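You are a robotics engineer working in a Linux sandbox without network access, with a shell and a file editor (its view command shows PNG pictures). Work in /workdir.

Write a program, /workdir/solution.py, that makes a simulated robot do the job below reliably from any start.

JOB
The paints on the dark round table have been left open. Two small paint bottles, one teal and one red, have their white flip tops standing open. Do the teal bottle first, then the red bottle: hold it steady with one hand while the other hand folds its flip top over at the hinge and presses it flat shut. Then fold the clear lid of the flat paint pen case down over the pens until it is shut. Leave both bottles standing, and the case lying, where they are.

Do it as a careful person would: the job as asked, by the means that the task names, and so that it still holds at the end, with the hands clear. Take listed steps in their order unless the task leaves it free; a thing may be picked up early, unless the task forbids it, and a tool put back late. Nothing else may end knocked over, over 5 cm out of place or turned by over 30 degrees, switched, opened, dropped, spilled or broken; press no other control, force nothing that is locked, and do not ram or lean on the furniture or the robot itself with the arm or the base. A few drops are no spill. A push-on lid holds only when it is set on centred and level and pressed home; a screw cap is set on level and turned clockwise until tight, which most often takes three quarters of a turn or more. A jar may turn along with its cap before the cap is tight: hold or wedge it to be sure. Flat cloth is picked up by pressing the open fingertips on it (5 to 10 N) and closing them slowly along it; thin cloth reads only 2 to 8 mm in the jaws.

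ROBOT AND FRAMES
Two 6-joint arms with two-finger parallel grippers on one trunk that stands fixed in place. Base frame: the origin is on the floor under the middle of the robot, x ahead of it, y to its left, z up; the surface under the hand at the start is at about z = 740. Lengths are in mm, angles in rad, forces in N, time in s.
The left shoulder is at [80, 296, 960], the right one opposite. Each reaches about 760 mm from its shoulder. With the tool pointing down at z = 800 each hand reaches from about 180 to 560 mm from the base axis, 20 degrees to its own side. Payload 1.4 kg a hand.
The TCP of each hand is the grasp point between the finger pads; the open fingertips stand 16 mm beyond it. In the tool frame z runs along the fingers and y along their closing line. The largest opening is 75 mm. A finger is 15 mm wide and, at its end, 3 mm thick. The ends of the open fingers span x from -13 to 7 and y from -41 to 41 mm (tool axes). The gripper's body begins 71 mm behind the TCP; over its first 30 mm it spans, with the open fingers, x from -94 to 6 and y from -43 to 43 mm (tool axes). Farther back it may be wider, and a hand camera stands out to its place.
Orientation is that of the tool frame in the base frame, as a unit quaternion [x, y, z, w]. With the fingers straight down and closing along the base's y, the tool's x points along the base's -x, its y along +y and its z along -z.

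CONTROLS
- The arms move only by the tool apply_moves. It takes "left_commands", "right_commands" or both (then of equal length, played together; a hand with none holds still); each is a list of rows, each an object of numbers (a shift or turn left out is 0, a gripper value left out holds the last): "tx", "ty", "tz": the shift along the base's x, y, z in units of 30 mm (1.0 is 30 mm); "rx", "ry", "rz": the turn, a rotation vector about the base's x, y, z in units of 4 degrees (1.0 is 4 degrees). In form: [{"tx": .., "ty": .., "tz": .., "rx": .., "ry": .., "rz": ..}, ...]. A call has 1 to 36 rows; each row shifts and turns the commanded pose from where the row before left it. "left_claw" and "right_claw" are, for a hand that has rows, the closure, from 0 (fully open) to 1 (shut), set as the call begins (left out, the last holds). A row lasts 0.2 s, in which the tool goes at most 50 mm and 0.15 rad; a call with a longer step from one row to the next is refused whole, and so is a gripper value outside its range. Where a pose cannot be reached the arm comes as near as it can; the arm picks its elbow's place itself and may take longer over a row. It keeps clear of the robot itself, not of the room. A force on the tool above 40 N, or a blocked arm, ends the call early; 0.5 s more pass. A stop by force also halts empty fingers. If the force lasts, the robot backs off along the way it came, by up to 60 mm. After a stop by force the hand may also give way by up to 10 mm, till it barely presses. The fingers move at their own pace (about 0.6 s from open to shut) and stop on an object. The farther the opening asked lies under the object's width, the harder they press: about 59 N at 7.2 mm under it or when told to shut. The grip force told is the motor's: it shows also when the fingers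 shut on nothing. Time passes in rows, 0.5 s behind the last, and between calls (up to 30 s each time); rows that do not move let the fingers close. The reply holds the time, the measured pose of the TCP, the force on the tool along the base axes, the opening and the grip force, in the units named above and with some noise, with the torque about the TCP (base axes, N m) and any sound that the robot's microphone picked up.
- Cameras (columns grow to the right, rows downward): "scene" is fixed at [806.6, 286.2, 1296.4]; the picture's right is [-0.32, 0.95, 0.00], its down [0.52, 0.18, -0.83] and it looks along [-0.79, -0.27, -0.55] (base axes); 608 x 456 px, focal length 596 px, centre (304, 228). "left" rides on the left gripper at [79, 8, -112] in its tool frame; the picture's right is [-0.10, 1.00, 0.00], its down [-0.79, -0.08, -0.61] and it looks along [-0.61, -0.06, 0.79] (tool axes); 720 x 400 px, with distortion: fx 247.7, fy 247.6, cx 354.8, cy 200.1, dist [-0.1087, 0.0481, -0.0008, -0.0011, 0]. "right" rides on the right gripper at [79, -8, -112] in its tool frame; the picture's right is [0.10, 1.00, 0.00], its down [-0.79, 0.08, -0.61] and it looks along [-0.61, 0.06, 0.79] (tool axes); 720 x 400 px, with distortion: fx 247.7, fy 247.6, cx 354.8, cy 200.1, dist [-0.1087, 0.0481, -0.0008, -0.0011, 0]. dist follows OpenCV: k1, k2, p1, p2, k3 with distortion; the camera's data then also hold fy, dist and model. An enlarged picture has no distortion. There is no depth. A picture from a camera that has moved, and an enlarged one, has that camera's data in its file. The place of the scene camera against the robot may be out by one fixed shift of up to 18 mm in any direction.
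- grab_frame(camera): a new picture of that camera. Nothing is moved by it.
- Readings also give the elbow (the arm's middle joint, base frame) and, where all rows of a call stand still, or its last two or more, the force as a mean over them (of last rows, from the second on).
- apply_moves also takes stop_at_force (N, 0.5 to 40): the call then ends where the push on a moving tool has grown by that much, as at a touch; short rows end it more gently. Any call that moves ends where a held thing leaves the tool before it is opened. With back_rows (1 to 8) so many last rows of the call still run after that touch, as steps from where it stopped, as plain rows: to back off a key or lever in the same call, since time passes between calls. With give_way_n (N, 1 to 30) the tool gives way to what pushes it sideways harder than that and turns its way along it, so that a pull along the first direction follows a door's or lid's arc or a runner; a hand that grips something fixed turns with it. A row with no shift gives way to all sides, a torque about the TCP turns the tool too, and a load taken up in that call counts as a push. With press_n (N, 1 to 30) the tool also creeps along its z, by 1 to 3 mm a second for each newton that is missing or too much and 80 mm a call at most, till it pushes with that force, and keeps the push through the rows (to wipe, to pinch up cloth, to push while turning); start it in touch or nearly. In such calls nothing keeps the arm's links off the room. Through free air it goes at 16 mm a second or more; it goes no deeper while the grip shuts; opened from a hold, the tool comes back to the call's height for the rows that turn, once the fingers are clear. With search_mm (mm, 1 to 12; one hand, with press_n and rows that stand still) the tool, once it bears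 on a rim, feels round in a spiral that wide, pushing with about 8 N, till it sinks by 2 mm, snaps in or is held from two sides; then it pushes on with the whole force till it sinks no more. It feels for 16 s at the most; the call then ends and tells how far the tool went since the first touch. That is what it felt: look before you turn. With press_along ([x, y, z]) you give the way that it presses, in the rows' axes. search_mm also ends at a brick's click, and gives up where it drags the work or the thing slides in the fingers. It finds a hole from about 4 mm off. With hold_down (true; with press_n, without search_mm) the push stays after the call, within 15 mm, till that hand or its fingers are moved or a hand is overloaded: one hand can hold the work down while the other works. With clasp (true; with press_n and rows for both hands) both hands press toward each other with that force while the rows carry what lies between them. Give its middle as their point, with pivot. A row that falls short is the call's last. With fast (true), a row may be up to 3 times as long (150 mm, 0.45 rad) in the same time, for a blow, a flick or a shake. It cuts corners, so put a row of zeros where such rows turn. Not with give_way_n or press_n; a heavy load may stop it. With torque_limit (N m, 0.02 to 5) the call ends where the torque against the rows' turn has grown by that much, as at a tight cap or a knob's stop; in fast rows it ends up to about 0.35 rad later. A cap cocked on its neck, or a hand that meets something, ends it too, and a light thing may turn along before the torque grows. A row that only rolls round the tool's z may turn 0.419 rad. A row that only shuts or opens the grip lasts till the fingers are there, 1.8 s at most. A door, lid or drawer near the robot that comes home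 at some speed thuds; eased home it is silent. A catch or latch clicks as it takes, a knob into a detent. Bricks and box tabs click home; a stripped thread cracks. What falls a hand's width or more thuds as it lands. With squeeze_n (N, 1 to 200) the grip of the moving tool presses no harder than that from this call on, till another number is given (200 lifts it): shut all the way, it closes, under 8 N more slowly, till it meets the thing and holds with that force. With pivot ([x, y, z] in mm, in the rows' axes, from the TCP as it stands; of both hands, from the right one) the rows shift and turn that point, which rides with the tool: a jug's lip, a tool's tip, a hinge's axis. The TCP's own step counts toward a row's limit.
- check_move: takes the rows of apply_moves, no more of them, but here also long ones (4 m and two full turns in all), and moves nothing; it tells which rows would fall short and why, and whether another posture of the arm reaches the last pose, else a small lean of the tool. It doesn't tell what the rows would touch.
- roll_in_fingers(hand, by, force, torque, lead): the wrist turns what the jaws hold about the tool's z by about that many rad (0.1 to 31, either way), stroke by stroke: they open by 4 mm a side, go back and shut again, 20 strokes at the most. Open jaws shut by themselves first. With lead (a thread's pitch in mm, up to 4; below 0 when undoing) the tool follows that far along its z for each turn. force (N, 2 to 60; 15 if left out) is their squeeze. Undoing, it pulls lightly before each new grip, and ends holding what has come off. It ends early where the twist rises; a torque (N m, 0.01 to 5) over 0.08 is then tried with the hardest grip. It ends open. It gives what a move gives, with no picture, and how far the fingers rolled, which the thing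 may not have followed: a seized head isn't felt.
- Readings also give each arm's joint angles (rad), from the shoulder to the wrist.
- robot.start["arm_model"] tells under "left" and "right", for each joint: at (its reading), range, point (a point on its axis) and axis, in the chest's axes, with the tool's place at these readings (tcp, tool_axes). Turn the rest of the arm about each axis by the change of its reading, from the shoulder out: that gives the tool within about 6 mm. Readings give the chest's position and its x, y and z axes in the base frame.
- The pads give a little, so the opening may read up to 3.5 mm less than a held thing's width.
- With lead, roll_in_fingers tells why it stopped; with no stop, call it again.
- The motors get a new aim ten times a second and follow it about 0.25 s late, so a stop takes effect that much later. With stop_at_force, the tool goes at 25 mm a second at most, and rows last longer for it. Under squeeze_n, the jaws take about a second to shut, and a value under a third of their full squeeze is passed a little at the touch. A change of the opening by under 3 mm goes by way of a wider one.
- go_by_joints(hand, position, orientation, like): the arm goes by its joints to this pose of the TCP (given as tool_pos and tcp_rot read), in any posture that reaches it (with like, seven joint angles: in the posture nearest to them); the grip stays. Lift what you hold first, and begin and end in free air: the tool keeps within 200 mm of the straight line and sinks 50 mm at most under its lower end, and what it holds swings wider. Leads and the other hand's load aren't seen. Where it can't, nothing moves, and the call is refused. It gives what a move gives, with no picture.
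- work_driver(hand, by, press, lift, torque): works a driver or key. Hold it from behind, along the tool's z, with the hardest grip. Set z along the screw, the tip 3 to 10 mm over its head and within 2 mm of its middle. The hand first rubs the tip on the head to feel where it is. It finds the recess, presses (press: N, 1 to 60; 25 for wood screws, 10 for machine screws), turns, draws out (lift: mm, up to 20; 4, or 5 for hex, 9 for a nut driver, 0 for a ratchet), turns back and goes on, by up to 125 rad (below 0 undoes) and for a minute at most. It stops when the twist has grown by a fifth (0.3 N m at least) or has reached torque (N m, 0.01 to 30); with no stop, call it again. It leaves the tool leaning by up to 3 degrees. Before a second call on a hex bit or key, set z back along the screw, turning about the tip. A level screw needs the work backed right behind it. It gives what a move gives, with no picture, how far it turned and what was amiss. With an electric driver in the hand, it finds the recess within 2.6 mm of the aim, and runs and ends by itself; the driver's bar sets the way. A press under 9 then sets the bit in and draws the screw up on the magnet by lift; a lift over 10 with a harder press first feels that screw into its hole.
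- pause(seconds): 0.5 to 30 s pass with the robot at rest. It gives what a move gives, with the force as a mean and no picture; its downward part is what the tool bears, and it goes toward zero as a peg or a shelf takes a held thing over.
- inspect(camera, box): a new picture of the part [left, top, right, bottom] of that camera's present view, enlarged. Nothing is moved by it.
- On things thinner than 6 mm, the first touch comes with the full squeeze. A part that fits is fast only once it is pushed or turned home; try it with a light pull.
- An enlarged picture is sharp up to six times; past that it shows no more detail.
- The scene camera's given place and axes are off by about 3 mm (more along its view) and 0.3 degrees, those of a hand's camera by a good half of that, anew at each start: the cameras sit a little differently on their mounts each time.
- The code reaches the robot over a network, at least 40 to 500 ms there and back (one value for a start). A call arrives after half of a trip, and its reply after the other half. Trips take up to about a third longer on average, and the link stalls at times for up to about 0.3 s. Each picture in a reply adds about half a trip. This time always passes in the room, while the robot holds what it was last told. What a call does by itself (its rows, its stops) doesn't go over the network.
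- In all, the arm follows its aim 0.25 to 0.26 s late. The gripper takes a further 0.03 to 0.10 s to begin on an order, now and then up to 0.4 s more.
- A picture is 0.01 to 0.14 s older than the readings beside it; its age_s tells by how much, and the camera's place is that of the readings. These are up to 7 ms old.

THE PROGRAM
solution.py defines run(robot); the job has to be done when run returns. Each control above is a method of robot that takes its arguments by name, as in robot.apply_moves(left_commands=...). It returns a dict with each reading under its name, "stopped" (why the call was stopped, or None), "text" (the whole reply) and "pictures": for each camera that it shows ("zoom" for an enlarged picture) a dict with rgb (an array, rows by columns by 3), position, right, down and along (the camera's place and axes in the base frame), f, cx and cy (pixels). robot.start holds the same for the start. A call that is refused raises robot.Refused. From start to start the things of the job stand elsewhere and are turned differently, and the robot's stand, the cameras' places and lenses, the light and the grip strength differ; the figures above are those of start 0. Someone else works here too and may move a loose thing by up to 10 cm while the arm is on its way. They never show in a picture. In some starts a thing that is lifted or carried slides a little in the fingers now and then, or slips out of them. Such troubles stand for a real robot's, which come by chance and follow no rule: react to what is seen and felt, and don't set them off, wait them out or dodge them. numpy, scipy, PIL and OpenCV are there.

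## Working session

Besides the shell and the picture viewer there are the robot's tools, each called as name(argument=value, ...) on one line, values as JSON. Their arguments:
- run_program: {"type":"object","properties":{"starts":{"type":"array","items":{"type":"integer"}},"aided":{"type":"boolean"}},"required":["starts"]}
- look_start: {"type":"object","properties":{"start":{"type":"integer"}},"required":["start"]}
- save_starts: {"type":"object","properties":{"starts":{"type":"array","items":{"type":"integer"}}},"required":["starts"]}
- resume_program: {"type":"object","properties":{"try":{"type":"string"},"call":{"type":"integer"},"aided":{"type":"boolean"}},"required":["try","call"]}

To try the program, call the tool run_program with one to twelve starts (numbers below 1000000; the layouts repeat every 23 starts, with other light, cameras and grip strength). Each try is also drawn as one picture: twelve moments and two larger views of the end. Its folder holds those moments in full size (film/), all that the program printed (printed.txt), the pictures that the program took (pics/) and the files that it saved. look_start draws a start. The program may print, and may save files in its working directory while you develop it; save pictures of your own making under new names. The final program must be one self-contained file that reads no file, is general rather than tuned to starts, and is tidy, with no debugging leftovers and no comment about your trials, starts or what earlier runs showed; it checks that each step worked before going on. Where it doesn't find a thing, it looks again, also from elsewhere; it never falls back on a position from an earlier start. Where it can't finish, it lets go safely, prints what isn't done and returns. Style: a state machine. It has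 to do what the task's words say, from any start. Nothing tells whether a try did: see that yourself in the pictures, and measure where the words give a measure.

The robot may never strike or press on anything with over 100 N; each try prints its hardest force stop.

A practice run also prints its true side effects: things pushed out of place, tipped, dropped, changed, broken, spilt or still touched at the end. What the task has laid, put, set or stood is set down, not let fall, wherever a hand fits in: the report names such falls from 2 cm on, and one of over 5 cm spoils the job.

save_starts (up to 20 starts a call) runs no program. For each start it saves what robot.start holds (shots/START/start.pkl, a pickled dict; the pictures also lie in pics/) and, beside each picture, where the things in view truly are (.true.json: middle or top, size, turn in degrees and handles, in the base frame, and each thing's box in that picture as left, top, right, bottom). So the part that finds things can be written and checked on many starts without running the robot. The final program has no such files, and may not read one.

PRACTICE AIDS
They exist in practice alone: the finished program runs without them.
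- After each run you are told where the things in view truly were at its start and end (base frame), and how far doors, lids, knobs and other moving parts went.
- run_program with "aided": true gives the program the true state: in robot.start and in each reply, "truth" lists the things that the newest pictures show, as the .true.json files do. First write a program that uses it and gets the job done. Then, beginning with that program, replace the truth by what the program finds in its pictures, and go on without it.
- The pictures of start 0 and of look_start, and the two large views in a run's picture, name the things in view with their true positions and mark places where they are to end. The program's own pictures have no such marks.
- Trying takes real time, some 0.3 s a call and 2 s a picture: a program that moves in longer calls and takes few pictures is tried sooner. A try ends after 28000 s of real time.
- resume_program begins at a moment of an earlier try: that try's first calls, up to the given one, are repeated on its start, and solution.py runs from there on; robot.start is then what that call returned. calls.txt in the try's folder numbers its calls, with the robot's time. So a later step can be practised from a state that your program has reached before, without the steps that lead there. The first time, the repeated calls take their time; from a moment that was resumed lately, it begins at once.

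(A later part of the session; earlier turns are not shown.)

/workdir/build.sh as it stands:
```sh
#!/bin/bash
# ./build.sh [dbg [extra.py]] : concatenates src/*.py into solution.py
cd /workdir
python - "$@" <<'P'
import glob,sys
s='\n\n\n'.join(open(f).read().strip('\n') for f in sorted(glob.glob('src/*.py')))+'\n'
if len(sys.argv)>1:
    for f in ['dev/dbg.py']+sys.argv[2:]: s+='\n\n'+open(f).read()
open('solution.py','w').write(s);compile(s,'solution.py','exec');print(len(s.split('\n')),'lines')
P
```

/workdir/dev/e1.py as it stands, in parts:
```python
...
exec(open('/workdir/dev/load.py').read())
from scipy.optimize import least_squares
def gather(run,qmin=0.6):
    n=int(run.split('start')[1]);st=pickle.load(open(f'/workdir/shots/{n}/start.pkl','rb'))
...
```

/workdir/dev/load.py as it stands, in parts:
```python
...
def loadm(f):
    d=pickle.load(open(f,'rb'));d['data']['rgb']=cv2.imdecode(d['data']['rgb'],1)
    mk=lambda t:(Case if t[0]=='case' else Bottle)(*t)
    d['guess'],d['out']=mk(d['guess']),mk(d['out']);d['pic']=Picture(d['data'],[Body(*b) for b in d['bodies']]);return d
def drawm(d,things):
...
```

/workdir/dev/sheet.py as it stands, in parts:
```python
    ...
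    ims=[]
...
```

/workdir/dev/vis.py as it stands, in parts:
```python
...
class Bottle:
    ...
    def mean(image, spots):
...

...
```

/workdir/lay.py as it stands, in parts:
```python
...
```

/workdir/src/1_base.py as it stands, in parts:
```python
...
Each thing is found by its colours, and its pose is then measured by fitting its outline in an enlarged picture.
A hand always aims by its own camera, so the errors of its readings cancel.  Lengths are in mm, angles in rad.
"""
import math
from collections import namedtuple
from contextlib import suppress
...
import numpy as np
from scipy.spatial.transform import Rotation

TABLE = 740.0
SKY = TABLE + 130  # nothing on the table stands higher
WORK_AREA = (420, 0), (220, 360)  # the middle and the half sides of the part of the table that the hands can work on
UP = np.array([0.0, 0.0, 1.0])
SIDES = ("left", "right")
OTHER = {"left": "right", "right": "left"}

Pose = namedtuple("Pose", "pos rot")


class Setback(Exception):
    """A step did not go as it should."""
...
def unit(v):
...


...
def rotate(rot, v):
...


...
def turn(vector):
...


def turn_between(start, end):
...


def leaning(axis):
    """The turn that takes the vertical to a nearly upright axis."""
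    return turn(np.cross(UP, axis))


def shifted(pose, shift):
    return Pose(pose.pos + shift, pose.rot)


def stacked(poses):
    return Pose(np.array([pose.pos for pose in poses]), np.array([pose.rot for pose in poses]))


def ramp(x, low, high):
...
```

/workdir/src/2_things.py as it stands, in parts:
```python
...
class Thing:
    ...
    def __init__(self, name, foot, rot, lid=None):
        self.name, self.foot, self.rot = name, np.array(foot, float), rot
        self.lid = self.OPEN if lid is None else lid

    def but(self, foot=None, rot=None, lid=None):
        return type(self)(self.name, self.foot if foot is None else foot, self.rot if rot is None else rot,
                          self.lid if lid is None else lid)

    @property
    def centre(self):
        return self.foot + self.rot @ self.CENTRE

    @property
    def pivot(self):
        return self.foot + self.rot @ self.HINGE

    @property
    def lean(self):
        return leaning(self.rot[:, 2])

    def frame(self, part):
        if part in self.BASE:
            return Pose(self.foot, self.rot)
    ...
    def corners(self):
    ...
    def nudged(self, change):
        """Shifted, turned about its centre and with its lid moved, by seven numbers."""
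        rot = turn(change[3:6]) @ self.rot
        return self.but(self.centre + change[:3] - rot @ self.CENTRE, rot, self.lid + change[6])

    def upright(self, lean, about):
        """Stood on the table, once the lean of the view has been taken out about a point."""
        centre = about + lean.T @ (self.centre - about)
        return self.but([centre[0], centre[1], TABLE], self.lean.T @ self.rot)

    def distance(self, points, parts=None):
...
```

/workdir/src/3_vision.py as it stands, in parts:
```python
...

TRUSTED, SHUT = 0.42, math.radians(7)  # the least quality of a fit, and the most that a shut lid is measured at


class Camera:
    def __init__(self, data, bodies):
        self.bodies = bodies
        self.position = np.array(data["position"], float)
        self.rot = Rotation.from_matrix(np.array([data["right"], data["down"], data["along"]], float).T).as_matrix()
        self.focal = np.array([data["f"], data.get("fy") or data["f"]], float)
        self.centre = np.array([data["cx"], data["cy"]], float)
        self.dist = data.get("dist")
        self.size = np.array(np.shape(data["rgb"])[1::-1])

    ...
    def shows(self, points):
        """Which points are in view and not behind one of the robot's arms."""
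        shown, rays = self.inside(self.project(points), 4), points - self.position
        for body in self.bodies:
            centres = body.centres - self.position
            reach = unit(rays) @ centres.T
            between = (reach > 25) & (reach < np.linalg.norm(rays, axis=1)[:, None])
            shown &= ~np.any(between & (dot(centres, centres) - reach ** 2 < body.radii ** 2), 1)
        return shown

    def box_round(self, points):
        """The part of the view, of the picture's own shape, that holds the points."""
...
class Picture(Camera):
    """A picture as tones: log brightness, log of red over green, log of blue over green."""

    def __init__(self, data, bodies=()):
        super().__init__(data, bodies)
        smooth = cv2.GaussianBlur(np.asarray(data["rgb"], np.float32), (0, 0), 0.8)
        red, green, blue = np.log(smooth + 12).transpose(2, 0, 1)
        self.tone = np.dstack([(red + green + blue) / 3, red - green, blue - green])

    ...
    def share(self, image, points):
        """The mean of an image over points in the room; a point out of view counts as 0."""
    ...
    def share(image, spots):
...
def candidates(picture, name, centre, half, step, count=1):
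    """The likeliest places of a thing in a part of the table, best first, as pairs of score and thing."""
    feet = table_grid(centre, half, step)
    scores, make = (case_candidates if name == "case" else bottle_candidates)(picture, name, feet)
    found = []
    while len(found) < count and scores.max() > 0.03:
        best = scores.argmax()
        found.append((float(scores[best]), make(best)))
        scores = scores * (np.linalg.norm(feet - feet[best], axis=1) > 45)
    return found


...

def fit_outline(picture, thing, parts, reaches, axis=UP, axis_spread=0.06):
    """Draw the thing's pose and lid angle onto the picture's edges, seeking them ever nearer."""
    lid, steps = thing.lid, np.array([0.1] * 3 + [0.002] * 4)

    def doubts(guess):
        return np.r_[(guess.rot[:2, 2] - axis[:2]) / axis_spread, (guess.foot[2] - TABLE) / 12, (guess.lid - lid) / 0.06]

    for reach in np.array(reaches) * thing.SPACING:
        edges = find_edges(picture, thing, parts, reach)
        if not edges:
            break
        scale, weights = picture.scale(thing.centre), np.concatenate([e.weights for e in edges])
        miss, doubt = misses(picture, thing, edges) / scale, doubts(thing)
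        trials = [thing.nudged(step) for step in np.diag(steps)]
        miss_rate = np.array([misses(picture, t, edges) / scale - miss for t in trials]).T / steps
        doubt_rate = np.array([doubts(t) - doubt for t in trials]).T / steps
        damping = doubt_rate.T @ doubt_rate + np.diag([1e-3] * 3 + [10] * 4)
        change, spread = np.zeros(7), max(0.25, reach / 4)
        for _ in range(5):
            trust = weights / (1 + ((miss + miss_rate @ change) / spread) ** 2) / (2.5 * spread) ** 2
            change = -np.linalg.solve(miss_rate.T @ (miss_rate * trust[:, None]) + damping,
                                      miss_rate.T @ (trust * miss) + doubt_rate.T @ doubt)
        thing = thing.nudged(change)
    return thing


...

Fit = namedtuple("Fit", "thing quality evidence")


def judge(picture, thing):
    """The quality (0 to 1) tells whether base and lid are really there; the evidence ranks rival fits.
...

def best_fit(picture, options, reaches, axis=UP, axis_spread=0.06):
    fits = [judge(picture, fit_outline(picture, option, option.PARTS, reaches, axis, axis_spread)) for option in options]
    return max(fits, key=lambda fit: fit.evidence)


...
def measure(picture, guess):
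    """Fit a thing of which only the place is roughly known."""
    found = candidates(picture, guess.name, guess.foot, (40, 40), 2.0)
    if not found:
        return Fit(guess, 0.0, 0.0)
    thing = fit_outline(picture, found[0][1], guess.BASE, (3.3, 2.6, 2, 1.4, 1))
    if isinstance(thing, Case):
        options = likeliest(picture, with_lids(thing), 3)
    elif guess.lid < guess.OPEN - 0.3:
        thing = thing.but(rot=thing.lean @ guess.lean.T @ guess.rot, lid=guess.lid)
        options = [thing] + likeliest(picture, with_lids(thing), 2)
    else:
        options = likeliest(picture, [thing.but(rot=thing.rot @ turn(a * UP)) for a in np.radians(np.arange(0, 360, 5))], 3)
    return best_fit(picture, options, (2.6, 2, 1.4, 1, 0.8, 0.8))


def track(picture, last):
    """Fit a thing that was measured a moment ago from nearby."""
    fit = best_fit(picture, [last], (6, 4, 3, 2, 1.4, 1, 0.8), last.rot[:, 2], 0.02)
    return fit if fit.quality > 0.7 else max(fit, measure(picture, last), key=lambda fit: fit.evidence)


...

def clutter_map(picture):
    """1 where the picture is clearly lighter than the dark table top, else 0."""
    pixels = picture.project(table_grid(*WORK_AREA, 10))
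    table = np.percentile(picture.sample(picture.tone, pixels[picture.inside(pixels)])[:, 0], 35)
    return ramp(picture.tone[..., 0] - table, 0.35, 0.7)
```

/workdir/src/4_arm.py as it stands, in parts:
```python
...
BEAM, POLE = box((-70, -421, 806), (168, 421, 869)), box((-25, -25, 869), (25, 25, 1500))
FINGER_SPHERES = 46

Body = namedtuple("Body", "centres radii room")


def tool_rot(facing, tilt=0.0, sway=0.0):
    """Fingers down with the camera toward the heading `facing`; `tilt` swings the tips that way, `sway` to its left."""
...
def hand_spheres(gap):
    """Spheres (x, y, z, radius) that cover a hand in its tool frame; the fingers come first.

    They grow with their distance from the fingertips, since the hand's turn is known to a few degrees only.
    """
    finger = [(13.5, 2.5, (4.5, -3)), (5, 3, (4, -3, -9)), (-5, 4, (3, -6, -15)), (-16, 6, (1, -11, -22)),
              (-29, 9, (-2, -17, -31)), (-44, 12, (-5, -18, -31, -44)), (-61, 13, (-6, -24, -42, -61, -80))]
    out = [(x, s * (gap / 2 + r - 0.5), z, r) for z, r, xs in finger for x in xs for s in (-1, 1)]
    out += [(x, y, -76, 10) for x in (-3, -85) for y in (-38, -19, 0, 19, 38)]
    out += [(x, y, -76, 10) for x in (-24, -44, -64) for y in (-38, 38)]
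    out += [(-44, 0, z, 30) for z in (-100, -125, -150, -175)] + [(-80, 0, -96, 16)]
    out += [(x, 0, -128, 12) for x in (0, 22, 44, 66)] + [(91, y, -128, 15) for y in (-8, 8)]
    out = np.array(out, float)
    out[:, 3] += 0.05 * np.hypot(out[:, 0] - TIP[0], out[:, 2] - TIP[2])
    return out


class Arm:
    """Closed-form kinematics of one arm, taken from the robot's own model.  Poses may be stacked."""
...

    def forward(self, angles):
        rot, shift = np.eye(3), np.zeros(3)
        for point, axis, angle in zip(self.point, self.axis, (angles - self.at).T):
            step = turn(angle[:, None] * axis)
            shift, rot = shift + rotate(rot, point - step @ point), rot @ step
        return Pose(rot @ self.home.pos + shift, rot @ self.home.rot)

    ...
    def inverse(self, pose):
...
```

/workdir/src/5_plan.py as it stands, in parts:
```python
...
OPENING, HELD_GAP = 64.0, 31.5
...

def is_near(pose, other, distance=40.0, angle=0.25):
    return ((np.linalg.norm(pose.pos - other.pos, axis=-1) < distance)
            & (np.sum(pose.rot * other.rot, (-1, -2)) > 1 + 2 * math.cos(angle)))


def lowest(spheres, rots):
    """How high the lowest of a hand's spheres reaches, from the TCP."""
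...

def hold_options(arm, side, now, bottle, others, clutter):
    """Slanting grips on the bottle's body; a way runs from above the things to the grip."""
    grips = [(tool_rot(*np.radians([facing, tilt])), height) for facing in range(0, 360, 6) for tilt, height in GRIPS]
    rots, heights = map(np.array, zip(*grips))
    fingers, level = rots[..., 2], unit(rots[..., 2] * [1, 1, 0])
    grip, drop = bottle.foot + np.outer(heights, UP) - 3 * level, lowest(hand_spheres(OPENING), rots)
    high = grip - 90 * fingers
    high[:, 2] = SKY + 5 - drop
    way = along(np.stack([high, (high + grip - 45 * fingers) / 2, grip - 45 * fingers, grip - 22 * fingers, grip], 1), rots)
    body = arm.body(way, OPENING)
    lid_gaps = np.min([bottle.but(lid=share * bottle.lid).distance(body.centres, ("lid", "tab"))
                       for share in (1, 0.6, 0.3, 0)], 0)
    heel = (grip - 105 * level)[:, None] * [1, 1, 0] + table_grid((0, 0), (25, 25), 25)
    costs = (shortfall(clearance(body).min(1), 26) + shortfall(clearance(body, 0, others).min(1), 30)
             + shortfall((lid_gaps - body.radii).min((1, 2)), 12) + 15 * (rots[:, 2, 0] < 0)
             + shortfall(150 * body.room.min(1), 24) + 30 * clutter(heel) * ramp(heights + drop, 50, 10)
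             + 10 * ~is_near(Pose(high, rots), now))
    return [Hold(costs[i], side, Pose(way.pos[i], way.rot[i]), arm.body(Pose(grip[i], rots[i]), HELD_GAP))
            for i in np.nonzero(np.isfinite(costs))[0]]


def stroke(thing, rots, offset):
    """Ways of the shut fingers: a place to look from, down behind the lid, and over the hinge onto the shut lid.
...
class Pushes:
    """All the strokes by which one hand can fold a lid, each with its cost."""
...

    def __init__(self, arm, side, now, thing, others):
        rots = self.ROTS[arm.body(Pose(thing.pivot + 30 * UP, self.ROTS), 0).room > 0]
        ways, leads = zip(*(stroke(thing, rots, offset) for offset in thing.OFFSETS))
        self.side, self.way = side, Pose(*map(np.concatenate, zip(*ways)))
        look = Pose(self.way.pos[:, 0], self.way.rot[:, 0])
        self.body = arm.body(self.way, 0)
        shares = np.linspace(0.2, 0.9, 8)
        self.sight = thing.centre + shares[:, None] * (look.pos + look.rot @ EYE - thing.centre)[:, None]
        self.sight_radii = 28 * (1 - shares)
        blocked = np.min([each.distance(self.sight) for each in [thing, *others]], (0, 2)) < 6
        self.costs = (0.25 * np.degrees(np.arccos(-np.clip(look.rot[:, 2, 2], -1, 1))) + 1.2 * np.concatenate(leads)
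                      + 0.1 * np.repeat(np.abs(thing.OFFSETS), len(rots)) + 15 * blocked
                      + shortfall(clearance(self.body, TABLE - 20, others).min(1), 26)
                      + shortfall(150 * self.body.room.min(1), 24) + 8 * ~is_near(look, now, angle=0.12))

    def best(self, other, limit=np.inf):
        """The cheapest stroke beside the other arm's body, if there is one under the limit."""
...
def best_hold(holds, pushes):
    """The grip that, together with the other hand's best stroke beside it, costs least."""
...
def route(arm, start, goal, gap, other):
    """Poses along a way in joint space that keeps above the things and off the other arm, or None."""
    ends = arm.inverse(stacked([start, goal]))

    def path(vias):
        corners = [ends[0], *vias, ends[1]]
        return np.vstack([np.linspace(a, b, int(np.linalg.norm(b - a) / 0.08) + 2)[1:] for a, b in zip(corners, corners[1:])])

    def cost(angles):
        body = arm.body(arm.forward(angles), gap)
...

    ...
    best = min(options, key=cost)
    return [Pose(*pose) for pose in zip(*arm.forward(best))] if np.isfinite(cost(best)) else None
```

View /workdir/o.png

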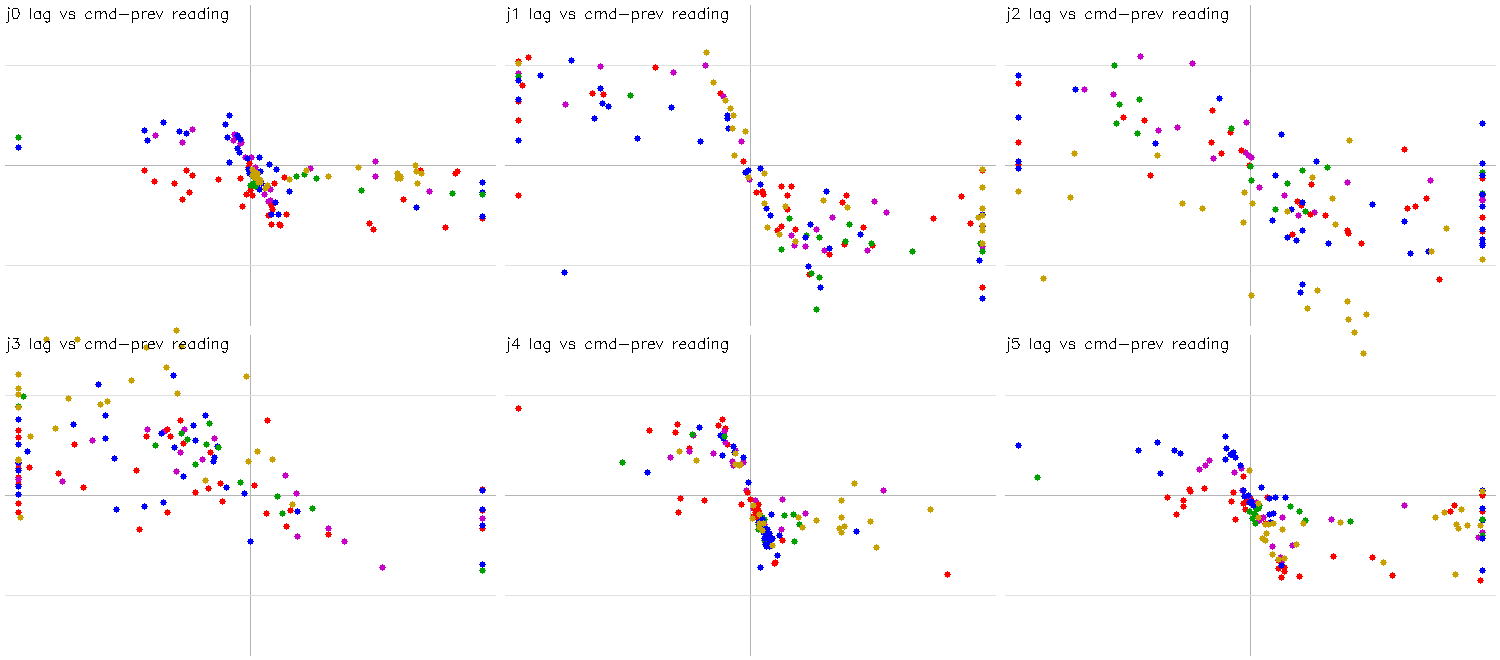

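```bash
cd /workdir; cat > dev/f2.py <<'E'
exec(open('/workdir/dev/load.py').read())
BAND=np.radians([.25,.65,.4,.4,.25,.2])
LOGS=[]
for run in sys.argv[1:]:
    D=pickle.load(open(run+'/log.pkl','rb'));arms={s:Arm(D['start'],s) for s in SIDES}
    LOGS.append((arms,[(e,arms[e['side']].inverse(Pose(*e['cmd'])),arms[e['side']].inverse(Pose(*e['pose']))) for e in D['log']]))
def test(mode,rate=0,k=1,thr=0.3,allmoves=False):
    E=[]
    for arms,log in LOGS:
        prev={};lag={s:np.array([k*BAND,-k*BAND]) for s in SIDES};bias={s:np.zeros(6) for s in SIDES}
        for e,c,q in log:
            s=e['side'];a=arms[s]
            if s in prev and np.abs(c-q).max()<0.1:
                pc,pq=prev[s];fine=e['state'] in('grip','fold') and 'squeeze_n' not in e['k'] and not e['k'].get('pressing')
                if mode=='same': p=c+pq-pc
                elif mode=='bias': p=np.clip(pq,c+lag[s][1]+bias[s],c+lag[s][0]+bias[s])
                else: p=np.clip(pq,c+lag[s][1],c+lag[s][0])
                if fine:
                    P=a.forward(np.array([p,q])).pos;E.append(P[0]-P[1])
                if fine or allmoves:
                    mv=np.abs(q-pq)>np.radians(thr);d=(q>pq).astype(int)
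                    if mode=='bias': bias[s]+=rate*mv*(q-p)
                    else:
                      for j in np.nonzero(mv)[0]: lag[s][d[j],j]+=rate*(q[j]-c[j]-lag[s][d[j],j])
            prev[s]=c,q
    E=np.array(E);n=np.linalg.norm(E,axis=1);print(mode,rate,k,allmoves,len(E),'rms',np.sqrt((E**2).mean(0)).round(1),'p50/90/max',np.percentile(n,[50,90,100]).round(1),'zmax',np.abs(E[:,2]).max().round(1))
test('same')
for k in(.8,1,1.2): test('ff',0,k)
for r in(.25,.5): 
    for m in('ff','bias'): test(m,r);test(m,r,allmoves=True)
E
python dev/f2.py runs/010_start12 runs/010_start0 runs/010_start20
```

```text
same 0 1 False 116 rms [1.7 1.8 5.4] p50/90/max [ 3.4  8.7 26.9] zmax 26.3
ff 0 0.8 False 116 rms [1.6 1.4 2.4] p50/90/max [2.6 4.9 8.8] zmax 7.6
ff 0 1 False 116 rms [1.6 1.3 2.3] p50/90/max [2.4 4.5 8.4] zmax 7.5
ff 0 1.2 False 116 rms [1.7 1.4 2.5] p50/90/max [2.6 4.7 8.8] zmax 8.5
ff 0.25 1 False 116 rms [1.4 1.1 2.3] p50/90/max [2.3 4.6 7.7] zmax 7.3
ff 0.25 1 True 116 rms [1.3 1.1 2.2] p50/90/max [2.1 4.1 7.5] zmax 7.2
bias 0.25 1 False 116 rms [1.3 1.1 2.2] p50/90/max [2.1 4.1 8. ] zmax 6.9
bias 0.25 1 True 116 rms [1.3 1.  2.1] p50/90/max [1.9 4.2 6.5] zmax 6.5
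ff 0.5 1 False 116 rms [1.4 1.2 2.4] p50/90/max [2.2 5.1 9.2] zmax 7.9
ff 0.5 1 True 116 rms [1.3 1.2 2.3] p50/90/max [2.2 4.6 7.8] zmax 7.0
bias 0.5 1 False 116 rms [1.3 1.1 2.1] p50/90/max [ 1.9  3.8 10.1] zmax 8.8
bias 0.5 1 True 116 rms [1.3 1.  2.1] p50/90/max [1.8 4.  7.2] zmax 6.8
```

```bash
cd /workdir; mkdir -p old; cp -r src old/src_010; python - <<'E'
import re
def sub(f,a,b,n=1):
    s=open(f).read();assert s.count(a)>=1,(f,a);open(f,'w').write(s.replace(a,b) if n==0 else s.replace(a,b,n))
f='src/1_base.py'
sub(f,'''A hand always aims by its own camera, so the errors of its readings cancel.  Lengths are in mm, angles in rad.
"""
import math
''','''What a hand sees also tells the errors of its arm's readings, and it always aims by its own camera.
Lengths are in mm, angles in rad.
"""
import copy
import math
''')
sub(f,'from scipy.spatial','from scipy.optimize import least_squares\nfrom scipy.spatial')
sub(f,'''Pose = namedtuple("Pose", "pos rot")
''','''Pose = namedtuple("Pose", "pos rot")
ORIGIN = Pose(np.zeros(3), np.eye(3))
''')
sub(f,'''def stacked(poses):
    return Pose(np.array([pose.pos for pose in poses]), np.array([pose.rot for pose in poses]))
''','''def carried(pose, before, after):
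    """Where a pose ends that rides on a frame while this goes from one pose to another."""
    change = after.rot @ np.swapaxes(before.rot, -1, -2)
    return Pose(after.pos + rotate(change, pose.pos - before.pos), change @ pose.rot)


def is_near(pose, other, distance, angle):
    return ((np.linalg.norm(pose.pos - other.pos, axis=-1) < distance)
            & (np.sum(pose.rot * other.rot, (-1, -2)) > 1 + 2 * math.cos(angle)))


def stacked(poses):
    return Pose(np.array([pose.pos for pose in poses]), np.array([pose.rot for pose in poses]))


def unstacked(poses):
    return [Pose(*pose) for pose in zip(*poses)]
''')
sub(f,'''def leaning(axis):
    """The turn that takes the vertical to a nearly upright axis."""
    return turn(np.cross(UP, axis))


''','')
f='src/2_things.py'
sub(f,'''    @property
    def lean(self):
        return leaning(self.rot[:, 2])
''','''    @property
    def pose(self):
        return Pose(self.centre, self.rot)

    def at(self, pose):
        return self.but(pose.pos - pose.rot @ self.CENTRE, pose.rot)
''')
sub(f,'''        rot = turn(change[3:6]) @ self.rot
        return self.but(self.centre + change[:3] - rot @ self.CENTRE, rot, self.lid + change[6])

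    def upright(self, lean, about):
        """Stood on the table, once the lean of the view has been taken out about a point."""
        centre = about + lean.T @ (self.centre - about)
        return self.but([centre[0], centre[1], TABLE], self.lean.T @ self.rot)
''','''        return self.at(Pose(self.centre + change[:3], turn(change[3:6]) @ self.rot)).but(lid=self.lid + change[6])

    def upright(self):
        return self.at(Pose(self.centre, turn(np.cross(self.rot[:, 2], UP)) @ self.rot))
''')
f='src/3_vision.py'
sub(f,'''TRUSTED, SHUT = 0.42, math.radians(7)  # the least quality of a fit, and the most that a shut lid is measured at
''','''SHUT = math.radians(7)  # the most that a shut lid is measured at
''')
sub(f,'''    def __init__(self, data, bodies):
        self.bodies = bodies
        self.position = np.array(data["position"], float)
        self.rot = Rotation.from_matrix(np.array([data["right"], data["down"], data["along"]], float).T).as_matrix()
''','''    """A camera's data, carried from the pose `before` to the pose `after`, and what may stand in its view."""

    def __init__(self, data, before=ORIGIN, after=ORIGIN, bodies=(), things=()):
        axes = Rotation.from_matrix(np.array([data["right"], data["down"], data["along"]], float).T).as_matrix()
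        self.position, self.rot = carried(Pose(np.array(data["position"], float), axes), before, after)
        self.bodies, self.things = bodies, things
''')
sub(f,'''and not behind one of the robot's arms."""''','''and not behind an arm or another thing."""''')
sub(f,'''< body.radii ** 2), 1)
''','''< body.radii ** 2), 1)
        for thing in self.things:
            shown &= thing.distance(points - np.arange(4, 150, 6)[:, None, None] * unit(rays)).min(0) > 3
''')
sub(f,'''    def __init__(self, data, bodies=()):
        super().__init__(data, bodies)
''','''    def __init__(self, data, *setting):
        super().__init__(data, *setting)
''')
sub(f,'''first, as pairs of score and thing."""''','''first."""''')
sub(f,'found.append((float(scores[best]), make(best)))','found.append(make(best))')
sub(f,'def fit_outline(picture, thing, parts, reaches, axis=UP, axis_spread=0.06):','def fit_outline(picture, thing, parts, reaches, lean=0.06):')
sub(f,'(guess.rot[:2, 2] - axis[:2]) / axis_spread','guess.rot[:2, 2] / lean')
sub(f,'''Fit = namedtuple("Fit", "thing quality evidence")
''','''class Fit(namedtuple("Fit", "thing quality evidence")):
    @property
    def trusted(self):
        return self.quality > 0.45 and self.evidence > 10
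''')
sub(f,'''def best_fit(picture, options, reaches, axis=UP, axis_spread=0.06):
    fits = [judge(picture, fit_outline(picture, option, option.PARTS, reaches, axis, axis_spread)) for option in options]''','''def best_fit(picture, options, reaches, lean=0.06):
    fits = [judge(picture, fit_outline(picture, option, option.PARTS, reaches, lean)) for option in options]''')
sub(f,'found[0][1], guess.BASE','found[0], guess.BASE')
sub(f,'''        thing = thing.but(rot=thing.lean @ guess.lean.T @ guess.rot, lid=guess.lid)
''','''        thing = guess.at(Pose(thing.centre, guess.rot))
''')
sub(f,', last.rot[:, 2], 0.02)',', 0.025)',0)
sub(f,'''def clutter_map(picture):
    """1 where the picture is clearly lighter than the dark table top, else 0."""''','''def clutter_map(picture):
    """A function that tells what share of some points lies where the picture is lighter than the dark table top."""''')
sub(f,'''    return ramp(picture.tone[..., 0] - table, 0.35, 0.7)''','''    light = ramp(picture.tone[..., 0] - table, 0.35, 0.7)
    return lambda points: picture.share(light, points)''')
f='src/4_arm.py'
sub(f,'''FINGER_SPHERES = 46
''','''FINGER_SPHERES = 46
FRICTION = np.radians([0.25, 0.65, 0.4, 0.4, 0.25, 0.2])  # how far each joint comes to rest short of its aim
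USUAL_ERRORS = np.r_[np.radians([0.5, 0.6, 0.6, 3.0, 2.0, 2.0]), 3.0]  # of each joint's reading, and of the arm's height
''')
sub(f,"is known to a few degrees only","is not known exactly")
sub(f,'0.05 * np.hypot(out[:, 0]','0.025 * np.hypot(out[:, 0]')
sub(f,'''    def forward(self, angles):''','''    def off_by(self, errors):
        """The arm with these errors in its readings; its TCP still reads about right when it points straight ahead."""
        arm, ahead = copy.copy(self), self.at * [0, 1, 1, 1, 1, 0]
        shift = self.forward(ahead).pos - self.forward(ahead + errors[:6]).pos + errors[6] * UP
        arm.at, arm.point, arm.home = self.at - errors[:6], self.point + shift, shifted(self.home, shift)
        return arm

    def calibrated(self, sightings):
        """The arm by whose camera things stand upright on the table.

        A sighting holds the joint readings, a thing's pose in the tool frame, and the height at which it must be.
        """
        angles, places, rots, heights = map(np.array, zip(*sightings))

        def misfit(shares):
            seen = carried(Pose(places, rots), ORIGIN, self.off_by(shares * USUAL_ERRORS).forward(angles))
            return np.r_[(seen.pos[:, 2] - heights) / 2.5, seen.rot[:, :2, 2].ravel() / 0.012, shares]

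        return self.off_by(least_squares(misfit, np.zeros(7), loss="soft_l1", f_scale=1.5, ftol=1e-4).x * USUAL_ERRORS)

    def forward(self, angles):''')
sub(f,'angle[:, None] * axis','angle[..., None] * axis')
f='src/5_plan.py'
sub(f,'''def is_near(pose, other, distance=40.0, angle=0.25):
    return ((np.linalg.norm(pose.pos - other.pos, axis=-1) < distance)
            & (np.sum(pose.rot * other.rot, (-1, -2)) > 1 + 2 * math.cos(angle)))
''','''def tried(poses, failed):
    """A cost for beginning much as a way did that has failed."""
    return sum(25 * is_near(poses, pose, 40, 0.3) for pose in failed)
''')
sub(f,'def hold_options(arm, side, now, bottle, others, clutter):','def hold_options(arm, side, bottle, others, clutter, failed):')
sub(f,'''
             + 10 * ~is_near(Pose(high, rots), now))''','''
             + tried(Pose(high, rots), failed))''')
sub(f,'def __init__(self, arm, side, now, thing, others):','def __init__(self, arm, side, thing, others, failed):')
sub(f,'8 * ~is_near(look, now, angle=0.12))','tried(look, failed))')
sub(f,'[Pose(*pose) for pose in zip(*arm.forward(best))]','unstacked(arm.forward(best))')
E
cat > src/6_rig.py <<'E'
# ---------------------------------------------------------------- moving and looking

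class Rig:
    """The robot's controls in terms of true poses, as far as the arms' errors are known."""

    def __init__(self, robot):
        self.robot, self.reading = robot, robot.start
        self.models = {side: Arm(robot.start, side) for side in SIDES}  # the arms as they are read
        self.arms = dict(self.models)  # and as they truly are
        self.sightings = {side: [] for side in SIDES}
        self.aims = {side: self.angles(side) for side in SIDES}  # the joint angles last commanded

    def read_pose(self, side, reading):
        return Pose(np.array(reading[f"{side}_tool_pos"], float), Rotation.from_quat(reading[f"{side}_tcp_rot"]).as_matrix())

    def angles(self, side):
        return self.models[side].inverse(self.read_pose(side, self.reading))

    def pose(self, side):
        return self.arms[side].forward(self.angles(side))

    def command(self, side):
        return self.arms[side].forward(self.aims[side])

    def gap(self, side):
        return self.reading[f"{side}_finger_gap"]

    def body(self, side):
        return self.arms[side].body(self.pose(side), self.gap(side))

    def calibrate(self, side, things):
        """Learn the arm's errors from things that its camera has just seen; returns them as they then stand."""
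        before = self.pose(side)
        self.sightings[side] += [(self.angles(side), *carried(thing.pose, before, ORIGIN), TABLE + thing.CENTRE[2])
                                 for thing in things]
        self.arms[side] = self.models[side].calibrated(self.sightings[side])
        return [thing.at(carried(thing.pose, before, self.pose(side))) for thing in things]

    def play(self, side, poses, step=30.0, gap=None, rest=0, pressing=False, **options):
        """Command the hand through the poses, `step` mm a row at most; tells whether a click was heard."""
        aims = [self.aims[side]] + [self.arms[side].inverse(pose) for pose in poses]
        way, rows, clicked = [self.models[side].forward(angles) for angles in aims], [], False
        for last, pose in zip(way, way[1:]):
            shift, twist = pose.pos - last.pos, turn_between(last.rot, pose.rot)
            count = int(max(np.linalg.norm(shift) / step, np.linalg.norm(twist) / 0.13)) + 1
            values = np.r_[shift / 30, np.degrees(twist) / 4] / count
            rows += [dict(zip(("tx", "ty", "tz", "rx", "ry", "rz"), values.tolist()))] * count
        rows += [{"tx": 0.0}] * rest
        if gap is not None:
            options[f"{side}_claw"] = 1 - gap / 75
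        for first in range(0, len(rows), 36):
            try:
                self.reading = self.robot.apply_moves(**{f"{side}_commands": rows[first:first + 36]}, **options)
            except self.robot.Refused as refusal:
                self.lose_track(side, f"a move was refused: {refusal}")
            if self.reading["stopped"]:
                self.lose_track(side, f"a move was stopped: {self.reading['stopped']}")
            clicked |= "click" in str(self.reading.get("heard"))
        self.aims[side] = aims[-1]
        if not pressing and not is_near(self.pose(side), self.command(side), 32, 0.2):
            self.lose_track(side, "a hand did not get where it was sent")
        return clicked

    def lose_track(self, side, reason):
        self.aims[side] = self.angles(side)
        raise Setback(reason)

    def reach(self, side, goal, step=8.0, tolerance=2.0, tries=3):
        """Go straight to a pose, aiming each joint as far beyond it as its friction holds it back."""
        arm, clicked = self.arms[side], False
        for _ in range(tries):
            wanted, now = arm.inverse(goal), self.angles(side)
            way = np.sign(wanted - now)
            lead = way * np.clip(way * (self.aims[side] - now), FRICTION, 2.5 * FRICTION)
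            clicked |= self.play(side, [arm.forward(wanted + lead)], step)
            if np.linalg.norm(goal.pos - self.pose(side).pos) < tolerance:
                break
        return clicked

    def travel(self, side, goal, gap):
        """Go to a pose high over the table."""
        if is_near(self.command(side), goal, 8, 0.05) and abs(self.gap(side) - gap) < 5:
            return
        way = route(self.arms[side], self.command(side), goal, max(gap, self.gap(side)), self.body(OTHER[side]))
        if way is None:
            raise Setback("one arm is in the other's way")
        self.play(side, way, gap=gap, rest=1)

    def rise(self, side):
        """Lift the hand straight up till it is clear of the things."""
        now = self.pose(side)
        missing = SKY + 10 - now.pos[2] - lowest(hand_spheres(self.gap(side)), now.rot)
        if missing > 15:
            self.reach(side, shifted(now, missing * UP), 15, tries=1)

    def setting(self, camera, reading, things):
        """The camera's hand as read and as it is now, and what may stand in its view."""
        hand = (self.read_pose(camera, reading), self.pose(camera)) if camera in SIDES else (ORIGIN, ORIGIN)
        return *hand, [self.body(side) for side in SIDES], things

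    def camera(self, camera, things=()):
        return Camera(self.robot.start["pictures"][camera], *self.setting(camera, self.robot.start, things))

    def grab(self, camera):
        return Picture(self.robot.grab_frame(camera=camera)["pictures"][camera], *self.setting(camera, self.reading, ()))

    def zoom(self, camera, thing, slack, others):
        """An enlarged picture of a thing, with `slack` mm of room around it."""
        room = slack * np.r_[np.eye(3), -np.eye(3)] * [1, 1, 0.5]
        part = self.camera(camera).box_round((thing.corners()[:, None] + room).reshape(-1, 3))
        data = self.robot.inspect(camera=camera, box=part)["pictures"]["zoom"]
        return Picture(data, *self.setting(camera, self.reading, others))
E
cat > src/7_job.py <<'E'
# ---------------------------------------------------------------- the job

NAMES = {"teal": "the teal bottle's flip top", "red": "the red bottle's flip top", "case": "the pen case's lid"}
ATTEMPTS, PLANS, STROKES = 5, 4, 3

# Poses of the left hand, mirrored for the right one: TCP, then facing and tilt in degrees.
PARKED = ((250, 330, 1000), 180, -12)
LOOKOUTS = (((270, 150, 990), 180, -12), ((330, 290, 960), 130, -25), ((240, 130, 950), 170, -30), ((430, 230, 960), 90, -15))


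def station(side, place):
    (x, y, z), facing, tilt = place
    sign = 1 if side == "left" else -1
    return Pose(np.array([x, sign * y, z], float), tool_rot(math.radians(sign * facing), math.radians(tilt)))


def has_moved(thing, before):
    return not is_near(thing.pose, before.pose, 16, 0.2)


class State(Enum):
    SURVEY = auto()
    REACH = auto()
    GRIP = auto()
    AIM = auto()
    FOLD = auto()
    CHECK = auto()
    RELEASE = auto()
    RECOVER = auto()
    END = auto()


class Job:
    """The state machine.  Each state is a method that returns the next state; a Setback leads to RECOVER."""

    def __init__(self, robot):
        self.rig = Rig(robot)
        self.todo = list(NAMES)
        self.things = {}  # the things as they were last seen
        self.planned = {}  # and as they stood when the last plan was made
        self.failed = []  # the poses at which ways began that led to a setback
        self.clutter = self.hold = self.push = self.trouble = None
        self.clicked = self.pressed = False
        self.attempts = self.plans = self.strokes = 0

    def run(self):
        steps = {State.SURVEY: self.survey, State.REACH: self.reach, State.GRIP: self.grip, State.AIM: self.aim,
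                 State.FOLD: self.fold, State.CHECK: self.check, State.RELEASE: self.release, State.RECOVER: self.recover}
        state = State.SURVEY
        while state is not State.END:
            try:
                state = steps[state]()
            except Setback as setback:
                self.trouble, state = setback, State.RECOVER
        if self.todo:
            print(f"Not done: {', '.join(NAMES[name] for name in self.todo)} not shut; {self.trouble}.")
        else:
            print("Both flip tops and the pen case are shut.")

    @property
    def name(self):
        return self.todo[0]

    @property
    def thing(self):
        return self.things[self.name]

    def others(self, name=None):
        return [thing for thing in self.things.values() if thing.name != (name or self.name)]

    def begin(self):
        """The state in which the work on the next open lid begins."""
        self.hold = self.push = None
        self.plans = self.strokes = 0
        if self.pressed and self.thing.lid < 5 * SHUT:
            self.todo.pop(0)
            self.attempts, self.clicked, self.failed = 0, False, []
        self.pressed = False
        if not self.todo:
            return State.END
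        if self.name not in self.things:
            return State.SURVEY
        return State.AIM if self.name == "case" else State.REACH

    # ------------------------------------------------------------ looking

    def look(self, camera, fitter, guess, slack):
        return fitter(self.rig.zoom(camera, guess, slack, self.others(guess.name)), guess)

    def note(self, camera, things):
        if things and camera in SIDES:
            things = self.rig.calibrate(camera, things)
        self.things.update({thing.name: thing.upright() for thing in things})

    def search(self, camera, names):
        """Look all over the table for things, and note them; returns the names of those found."""
        picture, found = self.rig.grab(camera), []
        for name in names:
            for guess in candidates(picture, name, *WORK_AREA, 4.0, 2):
                fit = self.look(camera, measure, self.things.get(name, guess).but(guess.foot), 28)
                if fit.trusted:
                    found.append(fit.thing)
                    break
        self.note(camera, found)
        return {thing.name for thing in found}

    def confirm(self, side, name):
        """Measure a thing where it should stand; tells whether it is there."""
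        fit = self.look(side, track, self.things[name], 20)
        if fit.trusted:
            self.note(side, [fit.thing])
        return fit.trusted

    def look_round(self, side):
        """Measure the thing to be worked on and its neighbours; tells whether the plan still suits them."""
        if not self.confirm(side, self.name) and not self.search(side, [self.name]):
            raise Setback(f"{NAMES[self.name]} is no longer where it was seen")
        for other in self.others():
            in_view = self.rig.camera(side, self.others(other.name)).shows(other.corners()).mean() > 0.6
            if in_view and other.distance(self.thing.corners()).min() < 150 and not self.confirm(side, other.name):
                self.search(side, [other.name])
        return not any(name not in self.planned or has_moved(thing, self.planned[name]) for name, thing in self.things.items())

    def look_closer(self, side):
        if not self.confirm(side, self.name) or has_moved(self.thing, self.planned[self.name]):
            raise Setback(f"{NAMES[self.name]} is no longer where it was seen")

    # ------------------------------------------------------------ planning

    def pushes(self, side):
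        return Pushes(self.rig.arms[side], side, self.thing, self.others(), self.failed)

    def adopt(self, plan):
        self.plans, self.planned = self.plans + 1, dict(self.things)
        if plan is None or self.plans > PLANS:
            raise Setback(f"the hands found no way to {NAMES[self.name]}")
        return plan

    def way(self, plan):
        """The poses of a plan, moved along with the thing to where it was last seen."""
        return unstacked(Pose(carried(plan.way, self.planned[self.name].pose, self.thing.pose).pos, plan.way.rot))

    def park(self, side):
        self.rig.rise(side)
        self.rig.travel(side, station(side, PARKED), 0)

    # ------------------------------------------------------------ the states

    def survey(self):
        """Look from ever other places till all things are found and each hand has seen some."""
        rig, missing = self.rig, set(NAMES)
        for i in range(len(LOOKOUTS)):
            for side in sorted(SIDES, key=lambda side: -abs(rig.pose(side).pos[1])):
                rig.travel(side, station(side, LOOKOUTS[(self.attempts + i) % len(LOOKOUTS)]), 0)
            for camera in SIDES + ("scene",):
                wanted = NAMES if camera in SIDES and len(rig.sightings[camera]) < 2 else sorted(missing)
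                missing -= self.search(camera, wanted) if wanted else set()
            if not missing and all(rig.sightings.values()):
                break
        if self.name in missing:
            raise Setback(f"{NAMES[self.name]} was not found")
        self.clutter = clutter_map(rig.grab("scene"))
        return self.begin()

    def reach(self):
        """Choose a grip that leaves room for the other hand, and bring the holding hand over the bottle."""
        rig = self.rig
        holds = [hold for side in SIDES
                 for hold in hold_options(rig.arms[side], side, self.thing, self.others(), self.clutter, self.failed)]
        self.hold = self.adopt(best_hold(holds, {side: self.pushes(side) for side in SIDES}))
        self.park(OTHER[self.hold.side])
        rig.travel(self.hold.side, self.way(self.hold)[0], OPENING)
        return State.GRIP if self.look_round(self.hold.side) else State.REACH

    def grip(self):
        """Bring the open fingers round the bottle by sight, and shut them gently."""
        rig, side = self.rig, self.hold.side
        for index in (1, 2, 4):
            rig.reach(side, self.way(self.hold)[index], 10, 4.0, 2)
            self.look_closer(side)
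        goal = self.way(self.hold)[-1]
        if not is_near(rig.pose(side), goal, 3, 0.05):
            rig.reach(side, goal, 5)
        rig.play(side, [rig.pose(side)], gap=0, rest=7, squeeze_n=20)
        if abs(rig.gap(side) - HELD_GAP) > 5:
            raise Setback(f"the fingers did not get hold of the {self.name} bottle")
        self.plans = 0
        return State.AIM

    def aim(self):
        """Choose a stroke, and bring the shut fingers of a free hand over the lid."""
        rig = self.rig
        if self.hold:
            options = [self.pushes(OTHER[self.hold.side]).best(rig.body(self.hold.side))]
        else:
            options = [self.pushes(side).best(rig.arms[OTHER[side]].body(station(OTHER[side], PARKED), 0)) for side in SIDES]
        self.push = self.adopt(min(filter(None, options), key=lambda push: push.cost, default=None))
        side = self.push.side
        if not self.hold:
            self.park(OTHER[side])
        rig.travel(side, self.way(self.push)[0], 0)
        if self.hold:
            self.look_closer(side)
        return State.FOLD if self.hold or self.look_round(side) else State.AIM

    def fold(self):
        """Come down behind the lid, sweep it over its hinge, press it home, and lift off straight."""
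        rig, side = self.rig, self.push.side
        lookout, above, behind, *sweep = self.way(self.push)
        rig.reach(side, above, 10, 2.5)
        rig.reach(side, behind, 6, 3.0, 2)
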